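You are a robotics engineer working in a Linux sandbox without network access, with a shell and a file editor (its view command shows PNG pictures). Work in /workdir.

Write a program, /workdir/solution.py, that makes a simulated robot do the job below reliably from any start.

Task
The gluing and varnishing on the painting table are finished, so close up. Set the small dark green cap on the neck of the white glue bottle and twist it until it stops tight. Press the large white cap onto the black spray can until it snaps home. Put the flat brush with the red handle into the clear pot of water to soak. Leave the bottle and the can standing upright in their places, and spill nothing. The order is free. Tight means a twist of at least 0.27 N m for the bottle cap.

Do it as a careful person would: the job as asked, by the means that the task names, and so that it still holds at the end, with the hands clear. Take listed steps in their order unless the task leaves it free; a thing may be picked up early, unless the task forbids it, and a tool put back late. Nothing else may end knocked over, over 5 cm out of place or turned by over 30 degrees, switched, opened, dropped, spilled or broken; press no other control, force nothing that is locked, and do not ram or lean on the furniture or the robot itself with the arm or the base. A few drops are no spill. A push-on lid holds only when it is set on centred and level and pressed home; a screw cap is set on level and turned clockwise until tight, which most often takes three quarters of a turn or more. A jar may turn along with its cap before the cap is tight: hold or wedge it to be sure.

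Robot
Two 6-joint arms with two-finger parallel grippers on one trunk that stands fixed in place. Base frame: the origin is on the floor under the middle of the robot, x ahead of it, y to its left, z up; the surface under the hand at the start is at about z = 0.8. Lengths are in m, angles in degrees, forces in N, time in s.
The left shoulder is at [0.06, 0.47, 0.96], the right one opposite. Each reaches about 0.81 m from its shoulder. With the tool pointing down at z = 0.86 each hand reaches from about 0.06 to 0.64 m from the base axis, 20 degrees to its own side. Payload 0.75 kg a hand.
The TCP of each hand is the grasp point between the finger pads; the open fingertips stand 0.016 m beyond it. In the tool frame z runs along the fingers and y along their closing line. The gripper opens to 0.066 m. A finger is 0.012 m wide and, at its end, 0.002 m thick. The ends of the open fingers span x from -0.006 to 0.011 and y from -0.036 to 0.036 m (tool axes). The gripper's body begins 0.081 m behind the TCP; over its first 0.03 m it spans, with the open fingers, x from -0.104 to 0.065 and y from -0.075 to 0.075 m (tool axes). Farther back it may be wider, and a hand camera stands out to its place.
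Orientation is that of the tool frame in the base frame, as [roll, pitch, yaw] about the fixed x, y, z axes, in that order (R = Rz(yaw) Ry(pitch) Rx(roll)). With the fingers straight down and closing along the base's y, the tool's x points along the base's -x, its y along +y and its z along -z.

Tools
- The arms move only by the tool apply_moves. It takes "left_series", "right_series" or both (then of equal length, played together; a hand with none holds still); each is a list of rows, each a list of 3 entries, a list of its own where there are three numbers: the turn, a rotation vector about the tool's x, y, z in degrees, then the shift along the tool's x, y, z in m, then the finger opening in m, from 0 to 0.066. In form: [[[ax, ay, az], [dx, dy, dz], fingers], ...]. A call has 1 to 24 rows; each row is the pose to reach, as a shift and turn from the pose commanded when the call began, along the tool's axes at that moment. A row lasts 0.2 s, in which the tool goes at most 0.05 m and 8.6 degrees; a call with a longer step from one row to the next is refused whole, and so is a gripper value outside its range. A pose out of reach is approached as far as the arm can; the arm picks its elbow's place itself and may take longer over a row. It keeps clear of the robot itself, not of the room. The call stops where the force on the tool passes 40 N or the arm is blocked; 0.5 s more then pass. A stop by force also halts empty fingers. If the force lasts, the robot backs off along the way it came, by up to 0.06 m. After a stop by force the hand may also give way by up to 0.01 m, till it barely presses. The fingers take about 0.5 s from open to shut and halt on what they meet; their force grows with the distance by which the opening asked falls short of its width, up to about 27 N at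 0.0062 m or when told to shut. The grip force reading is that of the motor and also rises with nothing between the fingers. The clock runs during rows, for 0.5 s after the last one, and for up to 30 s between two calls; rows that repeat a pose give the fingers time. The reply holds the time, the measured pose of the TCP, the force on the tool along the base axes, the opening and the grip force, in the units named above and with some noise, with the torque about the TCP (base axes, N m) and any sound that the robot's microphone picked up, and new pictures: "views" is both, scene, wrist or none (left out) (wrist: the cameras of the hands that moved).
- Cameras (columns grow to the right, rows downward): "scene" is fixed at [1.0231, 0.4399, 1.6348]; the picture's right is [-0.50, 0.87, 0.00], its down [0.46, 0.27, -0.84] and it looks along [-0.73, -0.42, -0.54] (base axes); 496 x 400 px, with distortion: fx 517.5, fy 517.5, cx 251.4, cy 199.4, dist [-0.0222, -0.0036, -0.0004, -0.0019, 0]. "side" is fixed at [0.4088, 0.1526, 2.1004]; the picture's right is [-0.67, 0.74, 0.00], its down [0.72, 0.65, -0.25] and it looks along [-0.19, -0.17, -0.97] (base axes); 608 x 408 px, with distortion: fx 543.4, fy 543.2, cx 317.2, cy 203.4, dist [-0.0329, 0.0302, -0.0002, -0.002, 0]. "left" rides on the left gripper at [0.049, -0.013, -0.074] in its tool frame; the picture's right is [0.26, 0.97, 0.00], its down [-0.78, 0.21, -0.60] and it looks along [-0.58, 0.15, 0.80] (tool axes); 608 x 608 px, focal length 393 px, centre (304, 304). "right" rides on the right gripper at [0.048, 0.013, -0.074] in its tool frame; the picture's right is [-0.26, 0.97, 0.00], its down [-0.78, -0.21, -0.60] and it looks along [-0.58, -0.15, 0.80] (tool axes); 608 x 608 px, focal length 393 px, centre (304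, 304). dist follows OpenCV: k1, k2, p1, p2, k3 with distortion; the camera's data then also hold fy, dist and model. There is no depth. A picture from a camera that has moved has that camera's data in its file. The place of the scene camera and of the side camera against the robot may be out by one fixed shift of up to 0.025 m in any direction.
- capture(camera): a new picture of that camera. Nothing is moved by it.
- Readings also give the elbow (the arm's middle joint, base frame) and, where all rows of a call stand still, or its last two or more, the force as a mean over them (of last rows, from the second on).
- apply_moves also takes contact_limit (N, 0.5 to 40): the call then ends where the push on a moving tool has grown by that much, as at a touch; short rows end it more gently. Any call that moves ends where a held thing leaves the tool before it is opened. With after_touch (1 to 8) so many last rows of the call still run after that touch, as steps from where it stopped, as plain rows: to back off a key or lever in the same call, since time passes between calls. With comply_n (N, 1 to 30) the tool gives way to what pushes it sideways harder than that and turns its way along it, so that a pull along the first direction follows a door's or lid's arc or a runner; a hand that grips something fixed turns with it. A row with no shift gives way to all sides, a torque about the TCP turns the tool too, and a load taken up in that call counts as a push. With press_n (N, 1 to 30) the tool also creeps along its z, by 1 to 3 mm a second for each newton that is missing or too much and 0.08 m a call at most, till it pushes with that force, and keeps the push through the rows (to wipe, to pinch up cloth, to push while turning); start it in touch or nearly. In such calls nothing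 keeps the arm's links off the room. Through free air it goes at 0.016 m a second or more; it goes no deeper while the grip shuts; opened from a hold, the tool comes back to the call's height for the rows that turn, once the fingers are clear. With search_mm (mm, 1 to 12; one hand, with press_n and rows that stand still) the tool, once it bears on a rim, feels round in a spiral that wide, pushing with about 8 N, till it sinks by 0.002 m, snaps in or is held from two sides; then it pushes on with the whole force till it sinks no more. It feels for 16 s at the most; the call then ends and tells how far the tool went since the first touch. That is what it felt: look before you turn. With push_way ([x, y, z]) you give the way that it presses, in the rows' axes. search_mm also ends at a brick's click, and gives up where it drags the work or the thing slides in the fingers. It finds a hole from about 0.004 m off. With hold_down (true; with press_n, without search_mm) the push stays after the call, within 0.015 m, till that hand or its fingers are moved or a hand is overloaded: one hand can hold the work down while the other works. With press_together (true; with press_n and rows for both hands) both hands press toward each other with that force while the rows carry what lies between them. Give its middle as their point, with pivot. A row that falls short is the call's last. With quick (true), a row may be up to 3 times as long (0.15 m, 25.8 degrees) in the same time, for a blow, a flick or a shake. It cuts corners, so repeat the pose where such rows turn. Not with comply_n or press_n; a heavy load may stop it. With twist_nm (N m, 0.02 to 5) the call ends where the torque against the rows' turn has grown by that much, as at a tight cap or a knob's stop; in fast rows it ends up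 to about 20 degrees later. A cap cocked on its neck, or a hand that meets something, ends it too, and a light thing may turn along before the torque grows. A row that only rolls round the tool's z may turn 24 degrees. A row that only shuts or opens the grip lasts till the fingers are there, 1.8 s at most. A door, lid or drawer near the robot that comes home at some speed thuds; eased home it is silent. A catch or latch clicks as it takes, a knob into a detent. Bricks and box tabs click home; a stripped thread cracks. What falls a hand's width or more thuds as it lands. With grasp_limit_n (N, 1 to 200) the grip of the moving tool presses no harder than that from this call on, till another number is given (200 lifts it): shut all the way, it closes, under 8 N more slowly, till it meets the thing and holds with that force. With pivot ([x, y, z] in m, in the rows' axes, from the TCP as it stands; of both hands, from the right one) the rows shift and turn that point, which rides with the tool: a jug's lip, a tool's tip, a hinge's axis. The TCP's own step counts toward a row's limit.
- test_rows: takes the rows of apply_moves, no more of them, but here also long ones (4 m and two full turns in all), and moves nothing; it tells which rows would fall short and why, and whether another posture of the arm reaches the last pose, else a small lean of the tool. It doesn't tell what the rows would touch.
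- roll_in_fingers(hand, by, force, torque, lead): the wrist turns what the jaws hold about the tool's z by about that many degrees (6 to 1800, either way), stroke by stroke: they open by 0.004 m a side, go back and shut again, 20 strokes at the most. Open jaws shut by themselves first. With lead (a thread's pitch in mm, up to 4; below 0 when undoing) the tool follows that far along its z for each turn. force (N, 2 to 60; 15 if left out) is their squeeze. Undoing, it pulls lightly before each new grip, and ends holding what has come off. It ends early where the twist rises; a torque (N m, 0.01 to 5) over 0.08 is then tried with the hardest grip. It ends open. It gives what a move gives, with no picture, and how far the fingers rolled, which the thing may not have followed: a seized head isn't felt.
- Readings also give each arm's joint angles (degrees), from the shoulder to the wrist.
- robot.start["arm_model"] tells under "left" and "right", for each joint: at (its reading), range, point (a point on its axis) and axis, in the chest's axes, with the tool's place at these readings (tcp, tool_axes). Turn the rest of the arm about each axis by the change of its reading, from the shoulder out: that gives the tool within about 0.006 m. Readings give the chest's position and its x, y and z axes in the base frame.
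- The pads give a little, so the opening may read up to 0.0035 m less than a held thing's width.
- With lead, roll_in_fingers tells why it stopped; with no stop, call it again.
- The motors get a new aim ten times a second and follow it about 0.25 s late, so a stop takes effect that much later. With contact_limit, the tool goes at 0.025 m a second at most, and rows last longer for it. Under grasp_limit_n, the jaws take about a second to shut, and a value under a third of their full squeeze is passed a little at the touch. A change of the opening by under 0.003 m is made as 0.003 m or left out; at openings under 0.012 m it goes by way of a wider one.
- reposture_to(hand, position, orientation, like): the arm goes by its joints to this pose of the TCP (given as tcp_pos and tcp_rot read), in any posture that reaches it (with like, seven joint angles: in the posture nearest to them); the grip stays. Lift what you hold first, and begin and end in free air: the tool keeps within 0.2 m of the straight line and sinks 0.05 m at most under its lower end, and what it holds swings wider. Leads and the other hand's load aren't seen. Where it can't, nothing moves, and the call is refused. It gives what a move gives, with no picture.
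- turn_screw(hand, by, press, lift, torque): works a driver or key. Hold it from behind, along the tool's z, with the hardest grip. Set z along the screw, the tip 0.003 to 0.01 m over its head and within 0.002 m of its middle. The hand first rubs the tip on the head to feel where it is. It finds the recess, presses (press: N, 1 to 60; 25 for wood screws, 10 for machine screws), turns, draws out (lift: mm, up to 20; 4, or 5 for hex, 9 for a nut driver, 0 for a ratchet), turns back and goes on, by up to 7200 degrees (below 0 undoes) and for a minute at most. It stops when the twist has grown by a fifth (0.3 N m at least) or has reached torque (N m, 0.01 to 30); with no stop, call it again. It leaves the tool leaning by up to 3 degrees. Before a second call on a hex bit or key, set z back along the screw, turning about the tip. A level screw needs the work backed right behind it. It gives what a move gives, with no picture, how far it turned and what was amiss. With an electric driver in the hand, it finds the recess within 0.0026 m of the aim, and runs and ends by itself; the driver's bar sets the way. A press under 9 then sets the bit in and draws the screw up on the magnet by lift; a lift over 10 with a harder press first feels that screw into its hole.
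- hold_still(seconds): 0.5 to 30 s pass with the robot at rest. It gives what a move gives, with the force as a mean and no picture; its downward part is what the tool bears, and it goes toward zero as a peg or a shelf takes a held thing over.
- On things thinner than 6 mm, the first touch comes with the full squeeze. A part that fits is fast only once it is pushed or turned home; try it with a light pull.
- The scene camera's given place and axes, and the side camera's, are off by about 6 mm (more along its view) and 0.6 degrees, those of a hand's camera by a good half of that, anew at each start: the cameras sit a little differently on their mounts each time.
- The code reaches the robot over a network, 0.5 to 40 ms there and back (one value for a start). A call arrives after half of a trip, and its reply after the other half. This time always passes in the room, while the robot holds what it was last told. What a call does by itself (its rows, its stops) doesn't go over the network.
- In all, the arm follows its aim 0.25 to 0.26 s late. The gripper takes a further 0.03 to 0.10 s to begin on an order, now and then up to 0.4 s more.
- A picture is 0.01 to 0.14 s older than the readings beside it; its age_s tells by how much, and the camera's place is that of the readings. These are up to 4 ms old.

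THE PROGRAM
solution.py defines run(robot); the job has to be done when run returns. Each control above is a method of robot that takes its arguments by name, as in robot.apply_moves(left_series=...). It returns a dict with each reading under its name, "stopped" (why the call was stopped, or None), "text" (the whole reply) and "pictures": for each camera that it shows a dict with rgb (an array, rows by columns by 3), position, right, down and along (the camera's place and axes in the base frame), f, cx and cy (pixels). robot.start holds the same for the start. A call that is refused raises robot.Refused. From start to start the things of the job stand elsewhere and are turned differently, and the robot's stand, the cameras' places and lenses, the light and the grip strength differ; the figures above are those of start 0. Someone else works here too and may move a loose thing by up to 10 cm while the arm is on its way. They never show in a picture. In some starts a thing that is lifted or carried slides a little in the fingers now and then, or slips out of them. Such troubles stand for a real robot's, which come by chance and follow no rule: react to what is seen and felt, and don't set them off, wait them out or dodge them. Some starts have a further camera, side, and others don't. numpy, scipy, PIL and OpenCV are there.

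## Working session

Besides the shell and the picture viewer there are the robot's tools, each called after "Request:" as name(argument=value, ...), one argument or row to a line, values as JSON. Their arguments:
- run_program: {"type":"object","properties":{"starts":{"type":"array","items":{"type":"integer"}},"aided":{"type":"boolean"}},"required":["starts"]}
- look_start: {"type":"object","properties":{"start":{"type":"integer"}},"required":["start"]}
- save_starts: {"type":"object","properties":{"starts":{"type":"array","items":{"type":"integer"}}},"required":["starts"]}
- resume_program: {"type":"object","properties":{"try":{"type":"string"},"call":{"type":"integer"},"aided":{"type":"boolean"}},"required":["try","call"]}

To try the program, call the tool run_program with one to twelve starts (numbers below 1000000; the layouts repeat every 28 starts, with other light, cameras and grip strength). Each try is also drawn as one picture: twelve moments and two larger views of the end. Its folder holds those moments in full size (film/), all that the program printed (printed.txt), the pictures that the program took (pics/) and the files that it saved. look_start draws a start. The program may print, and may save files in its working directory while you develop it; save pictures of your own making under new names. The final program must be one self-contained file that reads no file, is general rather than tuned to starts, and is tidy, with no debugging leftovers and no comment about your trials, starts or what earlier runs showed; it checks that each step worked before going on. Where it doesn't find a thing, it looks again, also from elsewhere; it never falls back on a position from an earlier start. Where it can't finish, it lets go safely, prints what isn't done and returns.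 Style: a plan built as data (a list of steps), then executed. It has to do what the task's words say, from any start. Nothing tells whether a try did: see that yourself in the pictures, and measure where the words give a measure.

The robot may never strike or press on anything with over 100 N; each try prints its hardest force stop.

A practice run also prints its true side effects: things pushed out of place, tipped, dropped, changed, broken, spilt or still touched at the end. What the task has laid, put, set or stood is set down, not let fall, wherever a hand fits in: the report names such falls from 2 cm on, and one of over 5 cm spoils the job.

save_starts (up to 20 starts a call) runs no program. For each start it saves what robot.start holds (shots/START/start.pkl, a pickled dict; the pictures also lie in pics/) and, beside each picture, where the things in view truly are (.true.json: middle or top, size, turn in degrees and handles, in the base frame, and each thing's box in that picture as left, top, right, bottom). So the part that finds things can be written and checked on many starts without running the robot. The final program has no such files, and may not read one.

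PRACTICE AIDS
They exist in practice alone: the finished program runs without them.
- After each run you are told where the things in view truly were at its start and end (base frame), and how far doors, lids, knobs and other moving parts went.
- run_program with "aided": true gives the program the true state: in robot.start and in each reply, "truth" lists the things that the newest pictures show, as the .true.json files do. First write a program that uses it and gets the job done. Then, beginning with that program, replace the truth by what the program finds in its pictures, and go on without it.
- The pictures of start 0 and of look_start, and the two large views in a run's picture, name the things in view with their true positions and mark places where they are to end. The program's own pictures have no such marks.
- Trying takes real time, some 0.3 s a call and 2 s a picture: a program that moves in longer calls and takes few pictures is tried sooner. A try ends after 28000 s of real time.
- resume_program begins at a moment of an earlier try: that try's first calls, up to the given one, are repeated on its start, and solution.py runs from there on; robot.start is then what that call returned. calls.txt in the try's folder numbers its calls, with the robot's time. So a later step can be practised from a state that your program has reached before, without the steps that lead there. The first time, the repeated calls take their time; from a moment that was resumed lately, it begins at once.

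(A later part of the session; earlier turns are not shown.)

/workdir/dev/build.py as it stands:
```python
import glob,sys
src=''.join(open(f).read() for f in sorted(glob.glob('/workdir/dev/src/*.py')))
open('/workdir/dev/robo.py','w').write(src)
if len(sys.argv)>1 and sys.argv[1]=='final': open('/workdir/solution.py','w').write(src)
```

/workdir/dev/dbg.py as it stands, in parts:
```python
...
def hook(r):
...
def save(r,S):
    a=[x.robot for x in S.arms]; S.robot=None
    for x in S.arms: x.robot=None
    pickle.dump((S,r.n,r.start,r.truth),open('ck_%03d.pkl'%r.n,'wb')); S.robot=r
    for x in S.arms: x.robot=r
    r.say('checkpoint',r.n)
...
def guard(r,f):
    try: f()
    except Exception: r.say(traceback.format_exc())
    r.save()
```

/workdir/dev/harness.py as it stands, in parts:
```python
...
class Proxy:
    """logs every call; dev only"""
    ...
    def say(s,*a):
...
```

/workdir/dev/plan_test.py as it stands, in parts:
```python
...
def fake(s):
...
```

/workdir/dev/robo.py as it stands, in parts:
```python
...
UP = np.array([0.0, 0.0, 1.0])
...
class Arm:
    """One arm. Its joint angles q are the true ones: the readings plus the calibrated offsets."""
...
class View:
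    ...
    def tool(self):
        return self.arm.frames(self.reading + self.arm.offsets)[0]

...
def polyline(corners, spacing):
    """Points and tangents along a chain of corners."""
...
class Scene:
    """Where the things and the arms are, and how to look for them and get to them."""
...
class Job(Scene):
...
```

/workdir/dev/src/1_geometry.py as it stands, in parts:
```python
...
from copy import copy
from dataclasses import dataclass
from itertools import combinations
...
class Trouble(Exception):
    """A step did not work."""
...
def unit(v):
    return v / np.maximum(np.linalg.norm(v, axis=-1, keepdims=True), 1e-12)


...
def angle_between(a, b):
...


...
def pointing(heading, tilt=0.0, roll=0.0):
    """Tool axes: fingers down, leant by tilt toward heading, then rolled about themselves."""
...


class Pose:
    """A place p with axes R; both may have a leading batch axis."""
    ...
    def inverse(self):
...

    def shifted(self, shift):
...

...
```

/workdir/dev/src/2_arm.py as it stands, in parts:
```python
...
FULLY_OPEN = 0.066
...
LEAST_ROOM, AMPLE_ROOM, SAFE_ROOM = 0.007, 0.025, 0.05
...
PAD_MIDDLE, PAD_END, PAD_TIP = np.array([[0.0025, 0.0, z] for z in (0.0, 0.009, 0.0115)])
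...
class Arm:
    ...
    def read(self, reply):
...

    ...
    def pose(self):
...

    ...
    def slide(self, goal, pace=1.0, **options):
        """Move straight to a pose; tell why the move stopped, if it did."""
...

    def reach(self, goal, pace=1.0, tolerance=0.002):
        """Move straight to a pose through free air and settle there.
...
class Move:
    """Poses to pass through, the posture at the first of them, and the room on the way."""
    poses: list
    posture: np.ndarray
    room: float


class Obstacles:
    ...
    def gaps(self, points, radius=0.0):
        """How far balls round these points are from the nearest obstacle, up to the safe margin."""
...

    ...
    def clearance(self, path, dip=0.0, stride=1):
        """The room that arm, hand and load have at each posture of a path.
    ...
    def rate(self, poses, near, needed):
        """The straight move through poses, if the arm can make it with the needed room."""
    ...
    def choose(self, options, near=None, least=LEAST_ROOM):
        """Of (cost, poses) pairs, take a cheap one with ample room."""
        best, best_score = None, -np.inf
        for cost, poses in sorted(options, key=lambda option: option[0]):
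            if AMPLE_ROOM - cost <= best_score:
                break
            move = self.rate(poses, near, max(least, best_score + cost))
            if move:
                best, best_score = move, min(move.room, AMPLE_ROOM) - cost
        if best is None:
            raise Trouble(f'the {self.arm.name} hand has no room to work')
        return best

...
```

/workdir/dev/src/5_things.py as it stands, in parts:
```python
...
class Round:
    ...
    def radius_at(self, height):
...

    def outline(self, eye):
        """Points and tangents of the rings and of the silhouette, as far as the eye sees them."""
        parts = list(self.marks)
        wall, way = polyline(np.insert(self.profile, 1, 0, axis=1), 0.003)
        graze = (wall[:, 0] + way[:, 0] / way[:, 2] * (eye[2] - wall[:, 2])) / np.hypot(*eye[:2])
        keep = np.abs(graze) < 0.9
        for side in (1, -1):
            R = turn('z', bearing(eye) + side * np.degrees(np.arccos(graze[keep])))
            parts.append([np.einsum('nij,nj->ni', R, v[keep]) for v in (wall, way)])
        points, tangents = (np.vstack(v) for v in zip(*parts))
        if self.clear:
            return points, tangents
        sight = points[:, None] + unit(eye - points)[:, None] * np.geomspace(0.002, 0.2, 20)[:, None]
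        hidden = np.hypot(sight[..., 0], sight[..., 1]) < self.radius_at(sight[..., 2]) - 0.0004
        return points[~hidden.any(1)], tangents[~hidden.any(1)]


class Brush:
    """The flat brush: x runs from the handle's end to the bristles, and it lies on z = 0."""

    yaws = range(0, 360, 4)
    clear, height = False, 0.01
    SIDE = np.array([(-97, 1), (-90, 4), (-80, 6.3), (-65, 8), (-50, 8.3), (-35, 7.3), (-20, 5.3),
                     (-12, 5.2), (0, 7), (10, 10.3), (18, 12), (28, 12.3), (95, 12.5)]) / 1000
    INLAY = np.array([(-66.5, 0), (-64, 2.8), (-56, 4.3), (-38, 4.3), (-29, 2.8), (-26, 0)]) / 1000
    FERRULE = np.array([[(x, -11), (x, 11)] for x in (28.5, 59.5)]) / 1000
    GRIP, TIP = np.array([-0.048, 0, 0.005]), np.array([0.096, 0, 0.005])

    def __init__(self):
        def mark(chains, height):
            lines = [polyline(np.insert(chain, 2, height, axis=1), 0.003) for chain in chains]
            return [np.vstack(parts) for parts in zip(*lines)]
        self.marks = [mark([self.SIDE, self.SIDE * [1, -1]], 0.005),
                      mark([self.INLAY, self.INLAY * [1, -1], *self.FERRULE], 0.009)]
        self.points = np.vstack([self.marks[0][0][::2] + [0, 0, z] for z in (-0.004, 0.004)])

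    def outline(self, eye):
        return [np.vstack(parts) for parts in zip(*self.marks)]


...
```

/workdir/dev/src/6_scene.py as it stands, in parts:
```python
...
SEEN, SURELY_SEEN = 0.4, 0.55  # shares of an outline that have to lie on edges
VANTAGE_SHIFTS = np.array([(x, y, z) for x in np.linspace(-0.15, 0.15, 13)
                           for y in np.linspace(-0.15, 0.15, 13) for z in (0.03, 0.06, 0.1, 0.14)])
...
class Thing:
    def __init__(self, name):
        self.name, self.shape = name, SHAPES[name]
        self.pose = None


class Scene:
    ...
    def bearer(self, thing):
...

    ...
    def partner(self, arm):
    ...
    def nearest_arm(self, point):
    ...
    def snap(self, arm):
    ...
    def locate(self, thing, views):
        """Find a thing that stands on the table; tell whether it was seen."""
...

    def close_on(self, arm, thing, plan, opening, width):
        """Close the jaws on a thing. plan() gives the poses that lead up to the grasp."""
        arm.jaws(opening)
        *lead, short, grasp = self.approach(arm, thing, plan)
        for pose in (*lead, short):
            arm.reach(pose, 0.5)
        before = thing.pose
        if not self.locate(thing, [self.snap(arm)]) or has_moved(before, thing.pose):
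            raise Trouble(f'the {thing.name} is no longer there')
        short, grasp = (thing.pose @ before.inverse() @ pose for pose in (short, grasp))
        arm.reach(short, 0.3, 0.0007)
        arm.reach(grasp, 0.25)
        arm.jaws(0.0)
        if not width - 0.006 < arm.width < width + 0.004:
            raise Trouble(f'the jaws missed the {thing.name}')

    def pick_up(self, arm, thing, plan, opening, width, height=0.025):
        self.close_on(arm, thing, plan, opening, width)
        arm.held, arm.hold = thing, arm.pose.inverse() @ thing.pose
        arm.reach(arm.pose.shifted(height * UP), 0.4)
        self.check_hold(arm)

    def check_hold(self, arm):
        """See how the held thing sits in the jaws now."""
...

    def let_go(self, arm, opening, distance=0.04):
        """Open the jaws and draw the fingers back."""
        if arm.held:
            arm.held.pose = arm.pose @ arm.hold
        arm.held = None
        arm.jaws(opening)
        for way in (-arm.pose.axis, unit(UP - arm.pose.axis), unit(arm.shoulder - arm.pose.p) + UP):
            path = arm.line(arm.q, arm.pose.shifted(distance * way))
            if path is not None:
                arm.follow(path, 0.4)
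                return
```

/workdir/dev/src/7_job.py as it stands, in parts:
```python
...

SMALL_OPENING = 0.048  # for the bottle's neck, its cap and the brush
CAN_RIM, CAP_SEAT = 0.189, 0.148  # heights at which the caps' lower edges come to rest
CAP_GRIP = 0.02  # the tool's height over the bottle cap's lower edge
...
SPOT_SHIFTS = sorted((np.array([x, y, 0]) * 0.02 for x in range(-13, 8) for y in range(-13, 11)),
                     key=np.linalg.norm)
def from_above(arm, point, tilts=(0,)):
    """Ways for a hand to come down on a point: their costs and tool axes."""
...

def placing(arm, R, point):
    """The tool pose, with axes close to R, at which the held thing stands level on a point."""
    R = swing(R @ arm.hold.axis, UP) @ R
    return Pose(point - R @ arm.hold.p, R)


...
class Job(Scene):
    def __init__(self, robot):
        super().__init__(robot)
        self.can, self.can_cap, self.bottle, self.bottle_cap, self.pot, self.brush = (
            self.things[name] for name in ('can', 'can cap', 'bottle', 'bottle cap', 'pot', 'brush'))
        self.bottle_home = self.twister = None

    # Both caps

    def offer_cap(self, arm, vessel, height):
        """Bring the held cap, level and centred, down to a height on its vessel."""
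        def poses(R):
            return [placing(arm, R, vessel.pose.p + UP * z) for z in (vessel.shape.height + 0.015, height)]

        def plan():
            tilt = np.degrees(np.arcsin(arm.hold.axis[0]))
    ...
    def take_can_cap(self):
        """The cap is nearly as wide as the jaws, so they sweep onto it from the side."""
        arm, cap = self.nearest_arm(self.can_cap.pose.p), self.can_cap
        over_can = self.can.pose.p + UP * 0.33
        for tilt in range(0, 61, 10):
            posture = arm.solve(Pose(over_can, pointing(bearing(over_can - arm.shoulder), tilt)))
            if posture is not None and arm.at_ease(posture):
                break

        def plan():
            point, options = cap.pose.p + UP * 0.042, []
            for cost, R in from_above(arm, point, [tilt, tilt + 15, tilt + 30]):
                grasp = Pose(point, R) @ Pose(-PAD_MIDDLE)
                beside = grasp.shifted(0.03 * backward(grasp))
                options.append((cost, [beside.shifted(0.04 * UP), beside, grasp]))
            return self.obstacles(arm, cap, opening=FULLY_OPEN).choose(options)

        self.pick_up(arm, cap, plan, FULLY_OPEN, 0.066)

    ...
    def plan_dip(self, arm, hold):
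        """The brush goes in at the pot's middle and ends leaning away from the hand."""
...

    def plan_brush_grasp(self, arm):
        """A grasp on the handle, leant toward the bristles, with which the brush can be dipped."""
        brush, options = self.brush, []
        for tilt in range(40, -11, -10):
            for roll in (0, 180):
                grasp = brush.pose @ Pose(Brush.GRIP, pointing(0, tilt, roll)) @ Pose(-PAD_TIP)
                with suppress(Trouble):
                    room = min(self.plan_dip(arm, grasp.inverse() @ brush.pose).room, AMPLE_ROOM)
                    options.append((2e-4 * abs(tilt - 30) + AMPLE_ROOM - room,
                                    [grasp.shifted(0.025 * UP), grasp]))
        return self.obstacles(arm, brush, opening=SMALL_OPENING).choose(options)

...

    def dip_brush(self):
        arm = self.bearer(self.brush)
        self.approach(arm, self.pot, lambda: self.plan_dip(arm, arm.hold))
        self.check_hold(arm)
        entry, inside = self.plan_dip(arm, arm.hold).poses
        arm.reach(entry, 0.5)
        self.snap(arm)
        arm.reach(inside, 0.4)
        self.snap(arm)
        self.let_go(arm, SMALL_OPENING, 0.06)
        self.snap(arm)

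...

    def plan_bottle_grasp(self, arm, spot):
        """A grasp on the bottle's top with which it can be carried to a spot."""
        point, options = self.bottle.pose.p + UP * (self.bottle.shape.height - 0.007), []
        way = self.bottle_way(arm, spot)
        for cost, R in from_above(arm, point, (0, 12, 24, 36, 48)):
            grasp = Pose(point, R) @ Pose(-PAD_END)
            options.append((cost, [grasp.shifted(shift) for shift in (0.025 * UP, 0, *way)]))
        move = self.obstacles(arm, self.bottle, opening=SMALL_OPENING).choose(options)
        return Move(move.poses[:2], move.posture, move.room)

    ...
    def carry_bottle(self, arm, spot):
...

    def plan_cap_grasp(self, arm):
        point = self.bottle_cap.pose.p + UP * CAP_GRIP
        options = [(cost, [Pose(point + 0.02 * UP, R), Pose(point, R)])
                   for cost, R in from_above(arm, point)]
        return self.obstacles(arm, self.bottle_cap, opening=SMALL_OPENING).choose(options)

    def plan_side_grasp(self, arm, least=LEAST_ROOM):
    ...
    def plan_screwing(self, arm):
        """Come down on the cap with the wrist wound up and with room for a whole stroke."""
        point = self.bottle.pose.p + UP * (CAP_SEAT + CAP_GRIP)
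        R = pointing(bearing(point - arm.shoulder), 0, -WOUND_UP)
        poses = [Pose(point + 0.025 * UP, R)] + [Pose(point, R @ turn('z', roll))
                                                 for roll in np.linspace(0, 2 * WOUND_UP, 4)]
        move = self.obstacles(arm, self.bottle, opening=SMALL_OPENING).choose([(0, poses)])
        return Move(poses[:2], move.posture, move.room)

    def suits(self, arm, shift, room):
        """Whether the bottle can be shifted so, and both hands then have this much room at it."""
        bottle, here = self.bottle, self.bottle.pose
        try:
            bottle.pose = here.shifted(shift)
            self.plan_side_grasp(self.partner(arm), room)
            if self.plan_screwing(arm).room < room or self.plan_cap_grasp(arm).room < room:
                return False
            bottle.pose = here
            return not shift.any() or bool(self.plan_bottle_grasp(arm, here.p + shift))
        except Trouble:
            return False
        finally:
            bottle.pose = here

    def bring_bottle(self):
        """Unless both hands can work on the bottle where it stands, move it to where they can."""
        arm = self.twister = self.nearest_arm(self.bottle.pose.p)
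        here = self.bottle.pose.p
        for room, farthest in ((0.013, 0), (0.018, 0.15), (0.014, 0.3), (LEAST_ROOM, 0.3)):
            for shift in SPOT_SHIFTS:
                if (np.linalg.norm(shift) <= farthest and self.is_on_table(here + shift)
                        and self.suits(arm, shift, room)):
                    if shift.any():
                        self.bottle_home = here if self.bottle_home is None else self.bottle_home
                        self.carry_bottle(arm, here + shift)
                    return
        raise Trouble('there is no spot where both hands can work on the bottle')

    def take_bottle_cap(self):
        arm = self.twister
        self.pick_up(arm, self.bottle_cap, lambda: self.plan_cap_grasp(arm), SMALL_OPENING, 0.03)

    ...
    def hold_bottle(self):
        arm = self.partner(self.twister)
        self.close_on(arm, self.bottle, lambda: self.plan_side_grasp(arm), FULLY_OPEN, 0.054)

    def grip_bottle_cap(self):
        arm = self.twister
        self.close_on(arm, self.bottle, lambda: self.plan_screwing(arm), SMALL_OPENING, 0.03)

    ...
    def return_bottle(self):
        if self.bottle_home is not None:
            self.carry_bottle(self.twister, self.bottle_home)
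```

```bash
cd /workdir/dev; cat > kin.py <<'E'
"""kinematic dry run of the whole job with perfect motion and sight"""
from dbg import *
from plan_test import fake
import sys,robo
np.set_printoptions(precision=3,suppress=True,linewidth=220)
def play(s,commands,**o):
    s.reading=np.array(commands[-1]); s.command=s.reading.copy(); s.trace+=list(commands); return None
def follow(s,path,pace=1,**o): return play(s,list(path))
def jaws(s,o,**k): s.opening=o; s.width=o if o else s.next_width
Arm.play=play; Arm.follow=follow; Arm.jaws=jaws; Arm.trace=[]
def press(s,f,*a,**k):
    s.report='snap'
    if f>1: s.slide(s.pose.shifted(-UP*(.008 if s.held.name=='can cap' else .012)))
Arm.press=press
Scene.snap=lambda s,a:None; Scene.locate=lambda s,t,v,*a,**k:True; Scene.check_hold=lambda s,a:None
co=Scene.close_on
def close_on(s,arm,thing,plan,opening,width):
    arm.next_width=width; co(s,arm,thing,plan,opening,width); s.notes.append('%s:%s t%d q%s'%(thing.name,arm.name[0],angle_between(arm.pose.axis,-UP),np.round(arm.q).astype(int).tolist()))
Scene.close_on=close_on
STEPS=['take_can_cap','press_can_cap','park','take_brush','dip_brush','park','bring_bottle','take_bottle_cap','set_bottle_cap','hold_bottle','grip_bottle_cap','release_bottle','park','return_bottle','park']
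def dry(s,jit=0,verbose=False):
    J=fake(s) or (s+28<40 and fake(s+28))
    if not J: return
    J.table_edge=J.bottle_cap.pose.p[0]-.096; J.notes=[]; p=J.bottle.pose.p.copy(); out=[]
    for a in J.arms: a.command=a.reading.copy()
    t0=time.time()
    for st in STEPS:
        t=time.time()
        try: getattr(J,st)()
        except Trouble as e:
            out.append('!! %s: %s'%(st,e)); break
        if time.time()-t>4: out.append('%s %.0fs'%(st,time.time()-t))
        if st=='bring_bottle': out.append('shift %s'%(J.bottle.pose.p-p)[:2])
    print(s,'%.0fs'%(time.time()-t0),*out,*(J.notes if verbose else []),sep=' | ',flush=True)
if __name__=='__main__':
    for s in map(int,sys.argv[1:]): dry(s,verbose=True)
E
export OMP_NUM_THREADS=1; (timeout 560 python kin.py $(seq 0 2 27) > /tmp/k0.txt 2>&1 & timeout 560 python kin.py $(seq 1 2 27) > /tmp/k1.txt 2>&1; wait); cat /tmp/k0.txt /tmp/k1.txt | sort -n
```

```text
0 | 4s | shift [0.02 0.  ] | can cap:r t14 q[33, -2, 141, 0, 26, 0] | brush:r t20 q[69, 58, 45, -7, 96, -21] | bottle:l t0 q[44, 10, 96, 0, 73, 0] | bottle cap:l t0 q[56, 24, 105, 0, 51, 50] | bottle:r t82 q[65, 58, 65, 0, -25, 0] | bottle:l t0 q[42, 12, 92, 0, 76, 150] | bottle:l t0 q[42, 13, 92, 0, 76, 0]
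1 | 8s | bring_bottle 5s | shift [-0.02 -0.04] | can cap:r t9 q[43, 6, 130, -9, 37, 40] | brush:r t20 q[53, 29, 99, 20, 37, -52] | bottle:l t0 q[36, 14, 91, 0, 75, 0] | bottle cap:l t0 q[52, 18, 115, 0, 47, 10] | bottle:r t82 q[70, 58, 63, 45, -31, -37] | bottle:l t0 q[42, 15, 88, 0, 77, 150] | bottle:l t0 q[42, 15, 88, 0, 77, 0]
2 | 13s | bring_bottle 9s | shift [-0.06 -0.14] | can cap:r t9 q[32, 12, 120, 11, 41, -51] | brush:r t30 q[62, 30, 103, 15, 19, -22] | bottle:l t0 q[33, 18, 85, 0, 77, 0] | bottle cap:l t0 q[46, 23, 107, 0, 50, 20] | bottle:r t82 q[75, 52, 77, 72, -58, -48] | bottle:l t0 q[51, 27, 69, 0, 84, 150] | bottle:l t0 q[51, 28, 68, 0, 84, 0]
3 | 4s | shift [ 0.02 -0.02] | can cap:r t9 q[30, 7, 128, -6, 36, 27] | brush:r t29 q[32, 18, 125, 52, 36, 71] | bottle:l t0 q[47, 31, 64, 0, 85, 0] | bottle cap:l t0 q[51, 29, 97, 0, 54, -20] | bottle:r t82 q[70, 56, 68, 75, -56, -53] | bottle:l t0 q[47, 38, 51, 0, 91, 150] | bottle:l t0 q[47, 38, 50, 0, 91, 0]
4 | 2s | shift [0. 0.] | can cap:r t9 q[24, 8, 126, 11, 39, -52] | brush:l t9 q[65, 48, 62, 0, 80, -2] | bottle cap:l t0 q[51, 29, 97, 0, 54, 40] | bottle:r t82 q[61, 42, 99, 17, -44, -10] | bottle:l t0 q[51, 40, 47, 0, 93, 150]
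5 | 1s | !! take_brush: the left hand has no room to work | can cap:r t15 q[29, 11, 123, 18, 37, -59]
6 | 3s | shift [-0.02 -0.06] | can cap:r t0 q[40, 10, 123, 0, 47, 40] | brush:l t20 q[69, 27, 103, 4, 30, -8] | bottle:l t0 q[35, 15, 89, 0, 75, 0] | bottle cap:l t0 q[52, 18, 115, 0, 47, 0] | bottle:r t82 q[71, 59, 62, 59, -38, -48] | bottle:l t0 q[43, 19, 83, 0, 79, 150] | bottle:l t0 q[43, 19, 82, 0, 79, 0]
7 | 3s | shift [0.02 0.  ] | can cap:r t14 q[21, 8, 128, 21, 38, -73] | brush:r t29 q[70, 36, 90, -38, 44, 86] | bottle:l t0 q[46, 33, 61, 0, 86, 0] | bottle cap:l t0 q[51, 29, 97, 0, 54, -10] | bottle:r t82 q[60, 50, 81, 20, -34, -15] | bottle:l t0 q[44, 36, 54, 0, 90, 150] | bottle:l t0 q[44, 37, 53, 0, 90, 0]
8 | 3s | shift [0. 0.] | can cap:r t19 q[35, 7, 130, 0, 23, 0] | brush:r t0 q[57, 40, 77, 0, 63, -13] | bottle cap:l t0 q[46, 23, 107, 0, 50, -50] | bottle:r t82 q[72, 54, 74, 64, -49, -46] | bottle:l t0 q[47, 27, 69, 0, 84, 150]
9 | 3s | shift [-0.06 -0.02] | can cap:r t20 q[24, 16, 117, 25, 36, -66] | brush:r t20 q[62, 53, 54, -11, 90, -32] | bottle:l t11 q[38, 38, 53, 0, 77, 0] | bottle cap:l t0 q[41, 28, 97, 0, 54, 30] | bottle:r t82 q[67, 56, 68, 67, -48, -50] | bottle:l t0 q[44, 41, 45, 0, 94, 150] | bottle:l t11 q[44, 30, 65, 0, 72, 0]
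10 | 8s | bring_bottle 5s | shift [-0.16 -0.22] | can cap:r t40 q[50, 10, 135, -96, 18, 119] | brush:r t20 q[50, 12, 131, 28, 23, 124] | bottle:l t0 q[34, 26, 72, 0, 82, -30] | bottle cap:l t0 q[41, 18, 115, 0, 47, 10] | bottle:r t82 q[57, 31, 127, -15, -60, 6] | bottle:l t0 q[64, 42, 43, 0, 95, 150] | bottle:l t0 q[64, 43, 42, 0, 95, 0]
11 | 13s | bring_bottle 10s | shift [-0.1 -0.1] | can cap:r t0 q[40, 10, 123, 0, 47, -40] | brush:r t20 q[54, 13, 129, 19, 20, 144] | bottle:l t0 q[43, 12, 95, 0, 74, 0] | bottle cap:l t0 q[52, 18, 115, 0, 47, -20] | bottle:r t82 q[63, 40, 104, -31, -50, 18] | bottle:l t0 q[63, 14, 89, 0, 77, 150] | bottle:l t0 q[63, 15, 89, 0, 77, 0]
12 | 7s | bring_bottle 4s | shift [-0.04 -0.06] | can cap:r t0 q[28, 12, 120, 0, 48, -30] | brush:r t9 q[62, 26, 103, 0, 41, -2] | bottle:l t0 q[48, 33, 61, 0, 86, 0] | bottle cap:l t0 q[51, 29, 97, 0, 54, 20] | bottle:r t82 q[72, 43, 98, 58, -57, -33] | bottle:l t0 q[55, 38, 51, 0, 91, 150] | bottle:l t0 q[55, 39, 50, 0, 91, 0]
13 | 8s | bring_bottle 5s | shift [-0.1 -0.1] | can cap:r t9 q[28, 15, 115, -12, 44, 62] | brush:r t29 q[40, 32, 99, 41, 39, 94] | bottle:l t0 q[39, 38, 52, 0, 90, 0] | bottle cap:l t0 q[46, 34, 87, 0, 59, -10] | bottle:r t82 q[58, 39, 107, 0, -48, 0] | bottle:l t0 q[54, 38, 50, 0, 92, 150] | bottle:l t0 q[54, 39, 49, 0, 92, 0]
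15 | 4s | shift [-0.04 -0.06] | can cap:r t29 q[24, 6, 136, 51, 36, -107] | brush:l t29 q[66, 31, 101, 28, 22, 135] | bottle:l t0 q[38, 20, 82, 0, 78, 0] | bottle cap:l t0 q[52, 18, 115, 0, 47, -20] | bottle:r t82 q[76, 59, 62, 77, -55, -57] | bottle:l t0 q[47, 22, 78, 0, 81, 150] | bottle:l t0 q[47, 22, 77, 0, 80, 0]
16 | 2s | shift [0. 0.] | can cap:r t0 q[41, 20, 107, 0, 53, -20] | brush:l t9 q[62, 39, 79, -4, 71, 157] | bottle cap:l t0 q[41, 18, 115, 0, 47, 40] | bottle:r t82 q[69, 59, 62, 59, -38, -48] | bottle:l t0 q[42, 23, 76, 0, 81, 150]
17 | 6s | shift [-0.02 -0.02] | can cap:r t9 q[33, 0, 137, 0, 33, 0] | brush:r t20 q[72, 33, 93, -13, 70, -33] | bottle:l t0 q[42, 19, 83, 0, 78, 0] | bottle cap:l t0 q[56, 24, 105, 0, 51, 30] | bottle:r t82 q[74, 59, 62, 69, -46, -54] | bottle:l t0 q[45, 18, 83, 0, 79, 150] | bottle:l t0 q[45, 19, 83, 0, 79, 0]
18 | 1s | !! take_brush: the right hand has no room to work | can cap:r t20 q[29, 10, 125, -18, 27, 39]
19 | 7s | shift [-0.12 -0.  ] | can cap:r t30 q[18, 9, 132, 47, 18, -69] | brush:r t9 q[61, 51, 57, -3, 82, -19] | bottle:l t24 q[47, 39, 54, 0, 63, 0] | bottle cap:l t0 q[46, 34, 87, 0, 59, -10] | bottle:r t82 q[58, 37, 112, 0, -51, 0] | bottle:l t0 q[56, 41, 45, 0, 94, 150] | bottle:l t24 q[56, 22, 81, 0, 53, 0]
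20 | 6s | shift [-0.06 -0.1 ] | can cap:r t9 q[39, 12, 120, -12, 43, 63] | brush:r t19 q[55, 13, 128, -2, 19, 4] | bottle:l t0 q[35, 27, 71, 0, 82, 0] | bottle cap:l t0 q[46, 23, 107, 0, 50, 30] | bottle:r t82 q[73, 55, 71, 74, -56, -52] | bottle:l t0 q[48, 31, 63, 0, 86, 150] | bottle:l t0 q[48, 32, 62, 0, 86, 0]
21 | 6s | shift [-0.12 -0.12] | can cap:r t20 q[41, 11, 123, 0, 25, 0] | brush:l t19 q[55, 25, 108, 25, 36, 113] | bottle:l t0 q[30, 14, 92, 0, 75, 0] | bottle cap:l t0 q[41, 18, 115, 0, 47, -120] | bottle:r t82 q[69, 46, 91, 0, -39, 0] | bottle:l t0 q[54, 11, 93, 0, 76, 150] | bottle:l t0 q[54, 12, 93, 0, 75, 0]
22 | 2s | !! take_brush: the right hand has no room to work | can cap:r t14 q[37, 3, 134, 12, 29, -33]
23 | 3s | shift [0. 0.] | can cap:r t9 q[32, 11, 121, 9, 39, -39] | brush:r t9 q[59, 31, 94, -10, 60, -53] | bottle cap:l t0 q[46, 23, 107, 0, 50, 30] | bottle:r t82 q[62, 48, 85, 35, -41, -25] | bottle:l t0 q[46, 40, 48, 0, 93, 150]
24 | 4s | shift [-0.14 -0.08] | can cap:r t50 q[46, 15, 136, 0, -21, 0] | brush:l t0 q[58, 25, 105, 0, 50, 153] | bottle:l t0 q[26, 21, 81, 0, 78, 0] | bottle cap:l t0 q[34, 14, 122, 0, 44, -20] | bottle:r t82 q[74, 57, 67, 43, -33, -35] | bottle:l t0 q[46, 7, 98, 0, 74, 150] | bottle:l t0 q[46, 8, 98, 0, 74, 0]
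25 | 4s | shift [-0.   -0.08] | can cap:r t15 q[37, 9, 126, -6, 31, 16] | brush:l t20 q[61, 22, 114, -6, 25, 13] | bottle:l t0 q[36, 19, 84, 0, 77, 0] | bottle cap:l t0 q[46, 23, 107, 0, 50, -30] | bottle:r t82 q[70, 59, 63, 69, -46, -53] | bottle:l t0 q[44, 29, 66, 0, 85, 150] | bottle:l t0 q[44, 29, 66, 0, 85, 0]
26 | 10s | bring_bottle 8s | shift [-0.06 -0.16] | can cap:r t29 q[42, 6, 136, -51, 17, 73] | brush:l t0 q[56, 16, 120, 0, 44, -26] | bottle:l t0 q[37, 6, 102, 0, 72, 0] | bottle cap:l t0 q[46, 23, 107, 0, 50, -20] | bottle:r t82 q[67, 40, 105, 0, -47, 0] | bottle:l t0 q[58, 20, 81, 0, 80, 150] | bottle:l t0 q[58, 20, 80, 0, 79, 0]
27 | 7s | bring_bottle 4s | shift [-0.02 -0.1 ] | can cap:r t15 q[35, 4, 133, 16, 32, -48] | brush:r t29 q[50, 21, 119, 51, 30, 86] | bottle:l t0 q[32, 13, 93, 0, 74, 0] | bottle cap:l t0 q[52, 18, 115, 0, 47, -10] | bottle:r t82 q[71, 57, 67, 57, -40, -45] | bottle:l t0 q[44, 21, 79, 0, 80, 150] | bottle:l t0 q[44, 21, 79, 0, 80, 0]
```

```bash
cd /workdir/dev; python - <<'E'
def sub(f,a,b):
    s=open(f).read(); assert s.count(a)==1,(f,a,s.count(a)); open(f,'w').write(s.replace(a,b))
f='src/7_job.py'
s=open(f).read()
i=s.index('    def plan_brush_grasp'); j=s.index('    def dip_brush')
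s=s[:i]+'''    def dipping_grasps(self, arm):
        """The grasps on the handle with which this arm can dip the brush."""
        options = []
        for cost, grasp in brush_grasps((-0.05, -0.065), range(0, 51, 10)):
            with suppress(Trouble):
                room = self.plan_dip(arm, grasp.inverse()).room
                options.append((cost + max(AMPLE_ROOM - room, 0), grasp))
        return options

    def take_brush(self):
        brush, grasps = self.brush, {arm: self.dipping_grasps(arm) for arm in self.arms}

        def plan(arm, room=LEAST_ROOM):
            options = [(cost, [(brush.pose @ grasp).shifted(0.025 * UP), brush.pose @ grasp])
                       for cost, grasp in grasps[arm]]
            return self.obstacles(arm, brush, opening=SMALL_OPENING).choose(options, least=room)

        def best_arm(room):
            scores = {}
            for arm in self.arms:
                with suppress(Trouble):
                    scores[arm] = plan(arm, room).score
            return max(scores, key=scores.get, default=None)

        self.make_room(brush, best_arm)
        arm = best_arm(LEAST_ROOM) or self.nearest_arm(brush.pose.p)
        self.pick_up(arm, brush, lambda: plan(arm), SMALL_OPENING, 0.04)

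'''+s[j:]
i=s.index('    def plan_bottle_grasp'); j=s.index('    def plan_cap_grasp')
s=s[:i]+s[j:]
i=s.index('    def suits'); j=s.index('    def take_bottle_cap')
s=s[:i]+'''    def bring_bottle(self):
        """Have the bottle stand where one hand can hold it while the other screws the cap on."""
        arm = self.twister = self.nearest_arm(self.bottle.pose.p)

        def suits(room):
            with suppress(Trouble):
                self.plan_side_grasp(self.partner(arm), room)
                return min(self.plan_screwing(arm).room, self.plan_cap_grasp(arm).room) > room

        self.make_room(self.bottle, suits)

'''+s[j:]
i=s.index('    # Both caps')
s=s[:i]+'''    # Moving a thing to where there is room to work on it

    def is_on_table(self, thing, shift):
        """Whether a thing can be shifted so without coming close to the table's edge."""
        return shift[0] >= min(0, self.table_edge + 0.015 - self.cloud(thing)[:, 0].min())

    def low_way(self, arm, thing, spot):
        """Shifts that take a thing to a spot, just above the table."""
        obstacles, shift = self.obstacles(arm, thing), (spot - thing.pose.p) * [1, 1, 0]
        cloud = thing.pose(thing.shape.points[::3])
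        room = min(0.012, 0.8 * obstacles.gaps(cloud).min())
        for height, bend in ((0.012, 0), (0.012, 0.05), (0.012, -0.05), (0.04, 0),
                             (0.012, 0.1), (0.012, -0.1)):
            middle = shift / 2 + bend * unit(np.cross(UP, shift))
            way = [height * UP, height * UP + middle, height * UP + shift, shift]
            if (self.is_on_table(thing, np.minimum(middle, shift))
                    and obstacles.gaps(cloud + polyline(way, 0.01)[0][:, None]).min() > room):
                return way
        raise Trouble(f'there is no clear way for the {thing.name}')

    def plan_carry(self, arm, thing, spot):
        """A grasp with which the brush or the bottle can be carried to a spot."""
        if thing is self.brush:
            grasps = [(cost, thing.pose @ grasp)
                      for cost, grasp in brush_grasps((-0.05, 0.015, 0.045), range(-40, 41, 20))]
        else:
            top = thing.pose.p + UP * (thing.shape.height - 0.007)
            grasps = [(cost, Pose(top, R) @ Pose(-PAD_END))
                      for cost, R in from_above(arm, top, (0, 12, 24, 36, 48))]
        way = [0.025 * UP, 0 * UP, *self.low_way(arm, thing, spot)]
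        options = [(cost, [grasp.shifted(shift) for shift in way]) for cost, grasp in grasps]
        move = self.obstacles(arm, thing, opening=SMALL_OPENING).choose(options)
        return replace(move, poses=move.poses[:2])

    def carry(self, arm, thing, spot):
        self.pick_up(arm, thing, lambda: self.plan_carry(arm, thing, spot), SMALL_OPENING, 0.012)
        thing.home = thing.home or thing.pose
        for shift in self.low_way(arm, thing, spot)[:-1]:
            arm.reach(thing.pose.shifted(shift) @ arm.hold.inverse(), 0.4)
        thing.pose = Pose([*spot[:2], thing.pose.p[2]], thing.pose.R)
        self.set_down(arm)
        if not self.locate(thing, [self.snap(arm)]):
            raise Trouble(f'the {thing.name} is not where it was set down')

    def make_room(self, thing, suits):
        """Unless suits(room) holds where a thing is, carry it to the nearest spot where it does."""
        here = thing.pose
        arm = self.nearest_arm(here.p)

        def will_do(shift, room):
            thing.pose = here.shifted(shift)
            suitable, thing.pose = suits(room), here
            with suppress(Trouble):
                return suitable and (not shift.any() or self.plan_carry(arm, thing, here.p + shift))

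        for room, farthest in ((0.012, 0), (0.018, 0.15), (0.014, 0.3), (LEAST_ROOM, 0.3)):
            for shift in SPOT_SHIFTS:
                if (np.linalg.norm(shift) <= farthest and self.is_on_table(thing, shift)
                        and will_do(shift, room)):
                    if shift.any():
                        self.carry(arm, thing, here.p + shift)
                    return
        raise Trouble(f'there is no spot with room to work on the {thing.name}')

'''+s[i:]
open(f,'w').write(s)
sub(f,'''        if self.bottle_home is not None:
            self.carry_bottle(self.twister, self.bottle_home)''','''        if self.bottle.home:
            self.carry(self.twister, self.bottle, self.bottle.home.p)''')
sub(f,"self.bottle_home = self.twister = None","self.twister = None  # the arm that screws the bottle cap on")
sub(f,'''def placing(''','''def brush_grasps(places, tilts):
    """Grasps across the lying brush, in its own frame, with their costs."""
    return [(2e-4 * abs(tilt - 25) + 0.1 * abs(x - places[0]),
             Pose([x, 0, Brush.height / 2], pointing(0, tilt, roll)) @ Pose(-PAD_TIP))
            for x in places for tilt in tilts for roll in (0, 180)]


def placing(''')
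sub(f,"self.pick_up(arm, cap, plan, FULLY_OPEN, 0.066)","self.pick_up(arm, cap, plan, FULLY_OPEN)")
sub(f,"lambda: self.plan_cap_grasp(arm), SMALL_OPENING, 0.03)","lambda: self.plan_cap_grasp(arm), SMALL_OPENING)")
sub(f,"FULLY_OPEN, 0.054)","FULLY_OPEN)")
sub(f,"lambda: self.plan_screwing(arm), SMALL_OPENING, 0.03)","lambda: self.plan_screwing(arm), SMALL_OPENING)")
sub(f,"return Move(poses[:2], move.posture, move.room)","return replace(move, poses=poses[:2])")
f='src/6_scene.py'
sub(f,"def close_on(self, arm, thing, plan, opening, width):","def close_on(self, arm, thing, plan, opening):")
sub(f,"""        arm.jaws(0.0)
        if not width - 0.006 < arm.width < width + 0.004:""","""        arm.jaws(0.0)
        if abs(arm.width + 0.001 - thing.shape.width_at(thing.pose.inverse() @ grasp)) > 0.005:""")
sub(f,"""    def pick_up(self, arm, thing, plan, opening, width, height=0.025):
        self.close_on(arm, thing, plan, opening, width)""","""    def pick_up(self, arm, thing, plan, opening, height=0.025):
        self.close_on(arm, thing, plan, opening)""")
sub(f,"""        self.pose = None
""","""        self.pose = None  # while it is held: where it is to be set down
        self.home = None  # where it was before the robot moved it
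""")
sub(f,'''    def let_go(self''','''    def set_down(self, arm):
        """Lower the held thing to its place on the table and let go of it."""
        thing = arm.held
        self.check_hold(arm)
        place = thing.pose
        arm.reach(place.shifted(0.003 * UP) @ arm.hold.inverse(), 0.4)
        arm.slide(arm.pose.shifted(-0.005 * UP), 0.15)
        self.let_go(arm, max(SMALL_OPENING, min(arm.width + 0.02, FULLY_OPEN)))
        thing.pose = place

    def let_go(self''')
sub(f,"VANTAGE_SHIFTS = ","SMALL_OPENING = 0.048  # for the bottle's neck, its cap and the brush\nVANTAGE_SHIFTS = ")
sub('src/7_job.py',"SMALL_OPENING = 0.048  # for the bottle's neck, its cap and the brush\n","")
f='src/5_things.py'
sub(f,'''    def outline(self, eye):
        """Points and tangents of the rings''','''    def width_at(self, tool):
        """How wide the thing is between the fingers of a tool that is placed in its frame."""
        return 2 * self.radius_at(tool([[0, 0, 0], [0, 0, 0.015]])[:, 2]).max()

    def outline(self, eye):
        """Points and tangents of the rings''')
sub(f,'''    def outline(self, eye):
        return [np.vstack''','''    def width_at(self, tool):
        return 2 * np.interp(tool([PAD_TIP])[0, 0], *self.SIDE.T)

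    def outline(self, eye):
        return [np.vstack''')
sub(f,"GRIP, TIP = np.array([-0.048, 0, 0.005]), np.array([0.096, 0, 0.005])","TIP = np.array([0.096, 0, 0.005])")
f='src/2_arm.py'
sub(f,"    room: float\n","    room: float\n    score: float = 0.0\n")
sub(f,'''        best, best_score = None, -np.inf
        for cost, poses in sorted(options, key=lambda option: option[0]):
            if AMPLE_ROOM - cost <= best_score:
                break
            move = self.rate(poses, near, max(least, best_score + cost))
            if move:
                best, best_score = move, min(move.room, AMPLE_ROOM) - cost
''','''        best = None
        for cost, poses in sorted(options, key=lambda option: option[0]):
            needed = max(least, best.score + cost) if best else least
            if needed >= AMPLE_ROOM:
                break
            move = self.rate(poses, near, needed)
            if move:
                best = replace(move, score=min(move.room, AMPLE_ROOM) - cost)
''')
sub('src/1_geometry.py',"import dataclass","import dataclass, replace")
f='kin.py'
sub(f,'''def close_on(s,arm,thing,plan,opening,width):
    arm.next_width=width; co(s,arm,thing,plan,opening,width); s.notes.append('%s:%s t%d q%s'%(thing.name,arm.name[0],angle_between(arm.pose.axis,-UP),np.round(arm.q).astype(int).tolist()))''','''def close_on(s,arm,thing,plan,opening):
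    arm.thing=thing; co(s,arm,thing,plan,opening); s.notes.append('%s:%s t%d w%.0f r%.0f'%(thing.name,arm.name[0],angle_between(arm.pose.axis,-UP),arm.width*1e3,s.obstacles(arm,thing,opening=opening).clearance([arm.q],.03)[0]*1e3))''')
sub(f,"o if o else s.next_width","o if o else s.thing.shape.width_at(s.thing.pose.inverse()@s.pose)")
sub(f,"        if st=='bring_bottle'","        if st=='take_brush': out.append('brush %s dip %.0f'%((J.brush.pose.p-pb)[:2],1e3*J.plan_dip(J.bearer(J.brush),J.bearer(J.brush).hold).room))\n        if st=='bring_bottle'")
sub(f,"out=[]","out=[]; pb=J.brush.pose.p.copy()")
E
python build.py; export OMP_NUM_THREADS=1; (timeout 560 python kin.py $(seq 0 2 27) > /tmp/k0.txt 2>&1 & timeout 560 python kin.py $(seq 1 2 27) > /tmp/k1.txt 2>&1; wait); cat /tmp/k0.txt /tmp/k1.txt | sort -n
```

```text
0 | 3s | brush [0. 0.] dip 34 | shift [0. 0.] | can cap:r t14 w65 r24 | brush:l t19 w16 r29 | bottle cap:l t0 w30 r12 | bottle:r t82 w55 r27 | bottle:l t0 w30 r26
1 | 8s | brush [0. 0.] dip 22 | bring_bottle 5s | shift [-0.02 -0.04] | can cap:r t9 w65 r25 | brush:r t19 w17 r22 | bottle:l t0 w24 r50 | bottle cap:l t0 w30 r14 | bottle:r t82 w55 r17 | bottle:l t0 w30 r19 | bottle:l t0 w30 r50
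2 | 11s | brush [0. 0.] dip 36 | bring_bottle 9s | shift [-0.06 -0.14] | can cap:r t9 w65 r29 | brush:r t19 w16 r29 | bottle:l t0 w24 r50 | bottle cap:l t0 w30 r18 | bottle:r t82 w55 r22 | bottle:l t0 w30 r18 | bottle:l t0 w30 r50
3 | 4s | brush [0. 0.] dip 31 | shift [ 0.02 -0.02] | can cap:r t9 w65 r37 | brush:r t20 w16 r26 | bottle:l t0 w24 r50 | bottle cap:l t0 w30 r19 | bottle:r t82 w55 r21 | bottle:l t0 w30 r20 | bottle:l t0 w30 r50
4 | 2s | brush [0. 0.] dip 22 | shift [0. 0.] | can cap:r t9 w65 r29 | brush:r t20 w17 r29 | bottle cap:l t0 w30 r19 | bottle:r t82 w55 r27 | bottle:l t0 w30 r21
5 | 6s | brush [0.04 0.04] dip 37 | shift [-0.02 -0.14] | can cap:r t15 w65 r25 | brush:l t0 w25 r30 | brush:l t9 w16 r25 | bottle:l t0 w24 r50 | bottle cap:l t0 w30 r20 | bottle:r t82 w55 r22 | bottle:l t0 w30 r20 | bottle:l t0 w30 r50
6 | 3s | brush [0. 0.] dip 36 | shift [-0.02 -0.06] | can cap:r t0 w65 r34 | brush:l t20 w16 r29 | bottle:l t0 w24 r50 | bottle cap:l t0 w30 r22 | bottle:r t82 w55 r27 | bottle:l t0 w30 r18 | bottle:l t0 w30 r50
7 | 3s | brush [0. 0.] dip 27 | shift [0.02 0.  ] | can cap:r t14 w65 r28 | brush:r t20 w16 r29 | bottle:l t0 w24 r50 | bottle cap:l t0 w30 r25 | bottle:r t82 w55 r27 | bottle:l t0 w30 r19 | bottle:l t0 w30 r50
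8 | 3s | brush [0. 0.] dip 19 | shift [0. 0.] | can cap:r t19 w65 r50 | brush:r t0 w17 r15 | bottle cap:l t0 w30 r14 | bottle:r t82 w55 r25 | bottle:l t0 w30 r19
9 | 3s | brush [0. 0.] dip 36 | shift [-0.06 -0.02] | can cap:r t20 w65 r30 | brush:r t19 w16 r29 | bottle:l t11 w24 r50 | bottle cap:l t0 w30 r29 | bottle:r t82 w55 r20 | bottle:l t0 w30 r19 | bottle:l t11 w30 r50
10 | 10s | brush [0. 0.] dip 23 | bring_bottle 7s | shift [-0.16 -0.04] | can cap:r t40 w65 r31 | brush:r t20 w17 r29 | bottle:l t0 w24 r30 | bottle cap:l t0 w30 r8 | bottle:r t82 w55 r12 | bottle:l t0 w30 r23 | bottle:l t0 w30 r50
11 | 15s | brush [0. 0.] dip 36 | bring_bottle 12s | shift [-0.1 -0.1] | can cap:r t0 w65 r24 | brush:r t19 w16 r29 | bottle:l t0 w24 r50 | bottle cap:l t0 w30 r17 | bottle:r t82 w55 r19 | bottle:l t0 w30 r33 | bottle:l t0 w30 r50
12 | 7s | brush [0. 0.] dip 22 | bring_bottle 4s | shift [-0.04 -0.06] | can cap:r t0 w65 r22 | brush:r t9 w17 r30 | bottle:l t0 w24 r50 | bottle cap:l t0 w30 r23 | bottle:r t82 w55 r21 | bottle:l t0 w30 r18 | bottle:l t0 w30 r50
13 | 8s | brush [0. 0.] dip 36 | bring_bottle 6s | shift [-0.1 -0.1] | can cap:r t9 w65 r29 | brush:r t19 w16 r29 | bottle:l t0 w24 r50 | bottle cap:l t0 w30 r18 | bottle:r t82 w55 r26 | bottle:l t0 w30 r27 | bottle:l t0 w30 r50
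15 | 4s | brush [0. 0.] dip 37 | shift [-0.04 -0.06] | can cap:r t29 w65 r27 | brush:l t29 w16 r19 | bottle:l t0 w24 r50 | bottle cap:l t0 w30 r20 | bottle:r t82 w55 r27 | bottle:l t0 w30 r19 | bottle:l t0 w30 r50
16 | 2s | brush [0. 0.] dip 37 | shift [0. 0.] | can cap:r t0 w65 r26 | brush:l t9 w16 r24 | bottle cap:l t0 w30 r24 | bottle:r t82 w55 r23 | bottle:l t0 w30 r18
17 | 6s | brush [0. 0.] dip 36 | shift [-0.02 -0.02] | can cap:r t9 w65 r47 | brush:l t20 w16 r29 | bottle:l t0 w24 r50 | bottle cap:l t0 w30 r14 | bottle:r t82 w55 r16 | bottle:l t0 w30 r18 | bottle:l t0 w30 r50
18 | 11s | brush [ 0.   -0.04] dip 36 | bring_bottle 8s | shift [-0.14  0.  ] | can cap:r t20 w65 r25 | brush:r t0 w25 r30 | brush:r t29 w16 r29 | bottle:l t0 w24 r50 | bottle cap:l t0 w30 r17 | bottle:r t82 w55 r27 | bottle:l t0 w30 r26 | bottle:l t0 w30 r50
19 | 7s | brush [0. 0.] dip 35 | bring_bottle 4s | shift [-0.12  0.  ] | can cap:r t30 w65 r19 | brush:r t9 w16 r30 | bottle:l t24 w24 r50 | bottle cap:l t0 w30 r32 | bottle:r t82 w55 r27 | bottle:l t0 w30 r28 | bottle:l t24 w30 r50
20 | 5s | brush [0. 0.] dip 36 | shift [-0.06 -0.1 ] | can cap:r t9 w65 r35 | brush:r t20 w16 r29 | bottle:l t0 w24 r50 | bottle cap:l t0 w30 r22 | bottle:r t82 w55 r22 | bottle:l t0 w30 r19 | bottle:l t0 w30 r50
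21 | 7s | brush [0. 0.] dip 23 | bring_bottle 4s | shift [-0.12 -0.12] | can cap:r t20 w65 r50 | brush:l t19 w17 r25 | bottle:l t0 w24 r50 | bottle cap:l t0 w30 r21 | bottle:r t82 w55 r27 | bottle:l t0 w30 r32 | bottle:l t0 w30 r50
22 | 17s | brush [0.   0.12] dip 23 | bring_bottle 13s | shift [-0.1 -0.1] | can cap:r t14 w65 r14 | brush:l t0 w25 r29 | brush:l t9 w17 r22 | bottle:l t0 w24 r50 | bottle cap:l t0 w30 r9 | bottle:r t82 w55 r9 | bottle:l t0 w30 r21 | bottle:l t0 w30 r50
23 | 4s | brush [ 0.   -0.04] dip 36 | shift [0. 0.] | can cap:r t9 w65 r27 | brush:r t20 w23 r29 | brush:r t29 w16 r21 | bottle cap:l t0 w30 r26 | bottle:r t82 w55 r27 | bottle:l t0 w30 r19
24 | 4s | brush [0. 0.] dip 23 | shift [-0.14 -0.08] | can cap:r t50 w65 r34 | brush:l t0 w17 r30 | bottle:l t0 w24 r50 | bottle cap:l t0 w30 r15 | bottle:r t82 w55 r27 | bottle:l t0 w30 r21 | bottle:l t0 w30 r50
25 | 4s | brush [0. 0.] dip 36 | shift [ 0.   -0.08] | can cap:r t15 w65 r27 | brush:l t19 w16 r29 | bottle:l t0 w24 r50 | bottle cap:l t0 w30 r20 | bottle:r t82 w55 r19 | bottle:l t0 w30 r19 | bottle:l t0 w30 r50
26 | 11s | brush [0. 0.] dip 23 | bring_bottle 8s | shift [-0.06 -0.16] | can cap:r t29 w65 r27 | brush:l t0 w17 r19 | bottle:l t0 w24 r50 | bottle cap:l t0 w30 r25 | bottle:r t82 w55 r15 | bottle:l t0 w30 r32 | bottle:l t0 w30 r50
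27 | 8s | brush [0. 0.] dip 36 | bring_bottle 5s | shift [-0.02 -0.1 ] | can cap:r t15 w65 r27 | brush:r t19 w16 r29 | bottle:l t0 w24 r50 | bottle cap:l t0 w30 r27 | bottle:r t82 w55 r19 | bottle:l t0 w30 r18 | bottle:l t0 w30 r50
```

```bash
cd /workdir; cat > solution.py <<'E'
import sys,time; sys.path.insert(0,'/workdir/dev')
from dbg import *
def run(robot):
    r=Proxy(robot); hook(r)
    def go():
        J=Job(r)
        for st in ['survey','take_can_cap','press_can_cap','park','take_brush','dip_brush','park','bring_bottle','take_bottle_cap','set_bottle_cap','hold_bottle','grip_bottle_cap']:
            r.say('=====',st,r.last['time_s']); getattr(J,st)()
            if st!='park': save(r,J)
    guard(r,go)
E
```

```text
(no output)
```

Request:
run_program(
  starts=[1],
  aided=true,
)

```text
start 1: the program ran to its end; ended at 318 s after 178 calls; force stops 0; side effects: glue is still touched; glue/cap is still touched; picture: runs/022_start1/film.png
truly, at the start (base frame, m): glue bottle middle [0.396, 0.223, 0.878], turned 85.0 degrees; spray can middle [0.415, -0.164, 0.905], turned -87.0 degrees; small brush middle [0.321, -0.005, 0.805], turned 90.0 degrees; brush pot middle [0.404, 0.009, 0.86], turned -3.0 degrees; spray nozzle middle [0.415, -0.164, 1.022], slid to -0.0 (shut 0.0, open 0.003); bottle cap middle [0.29, 0.18, 0.809], turned -90.0 degrees; spray can cap middle [0.31, -0.26, 0.827], turned -90.0 degrees
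truly, at the end (base frame, m): glue bottle middle [0.337, 0.105, 0.88], turned 85.0 degrees; spray can middle [0.415, -0.164, 0.905], turned -87.0 degrees; small brush middle [0.422, 0.024, 0.894], turned -139.0 degrees; brush pot middle [0.404, 0.009, 0.86], turned -3.0 degrees; bottle cap middle [0.338, 0.105, 0.959], turned -41.0 degrees; spray nozzle middle [0.415, -0.164, 1.022], slid to -0.0 (shut 0.0, open 0.003); spray can cap middle [0.415, -0.164, 1.016], turned -60.0 degrees
truly, parts that move: spray nozzle slides from 0 (shut) to 3 (open) mm: -0 at the start, -0 to -0 on the way, -0 at the end
```

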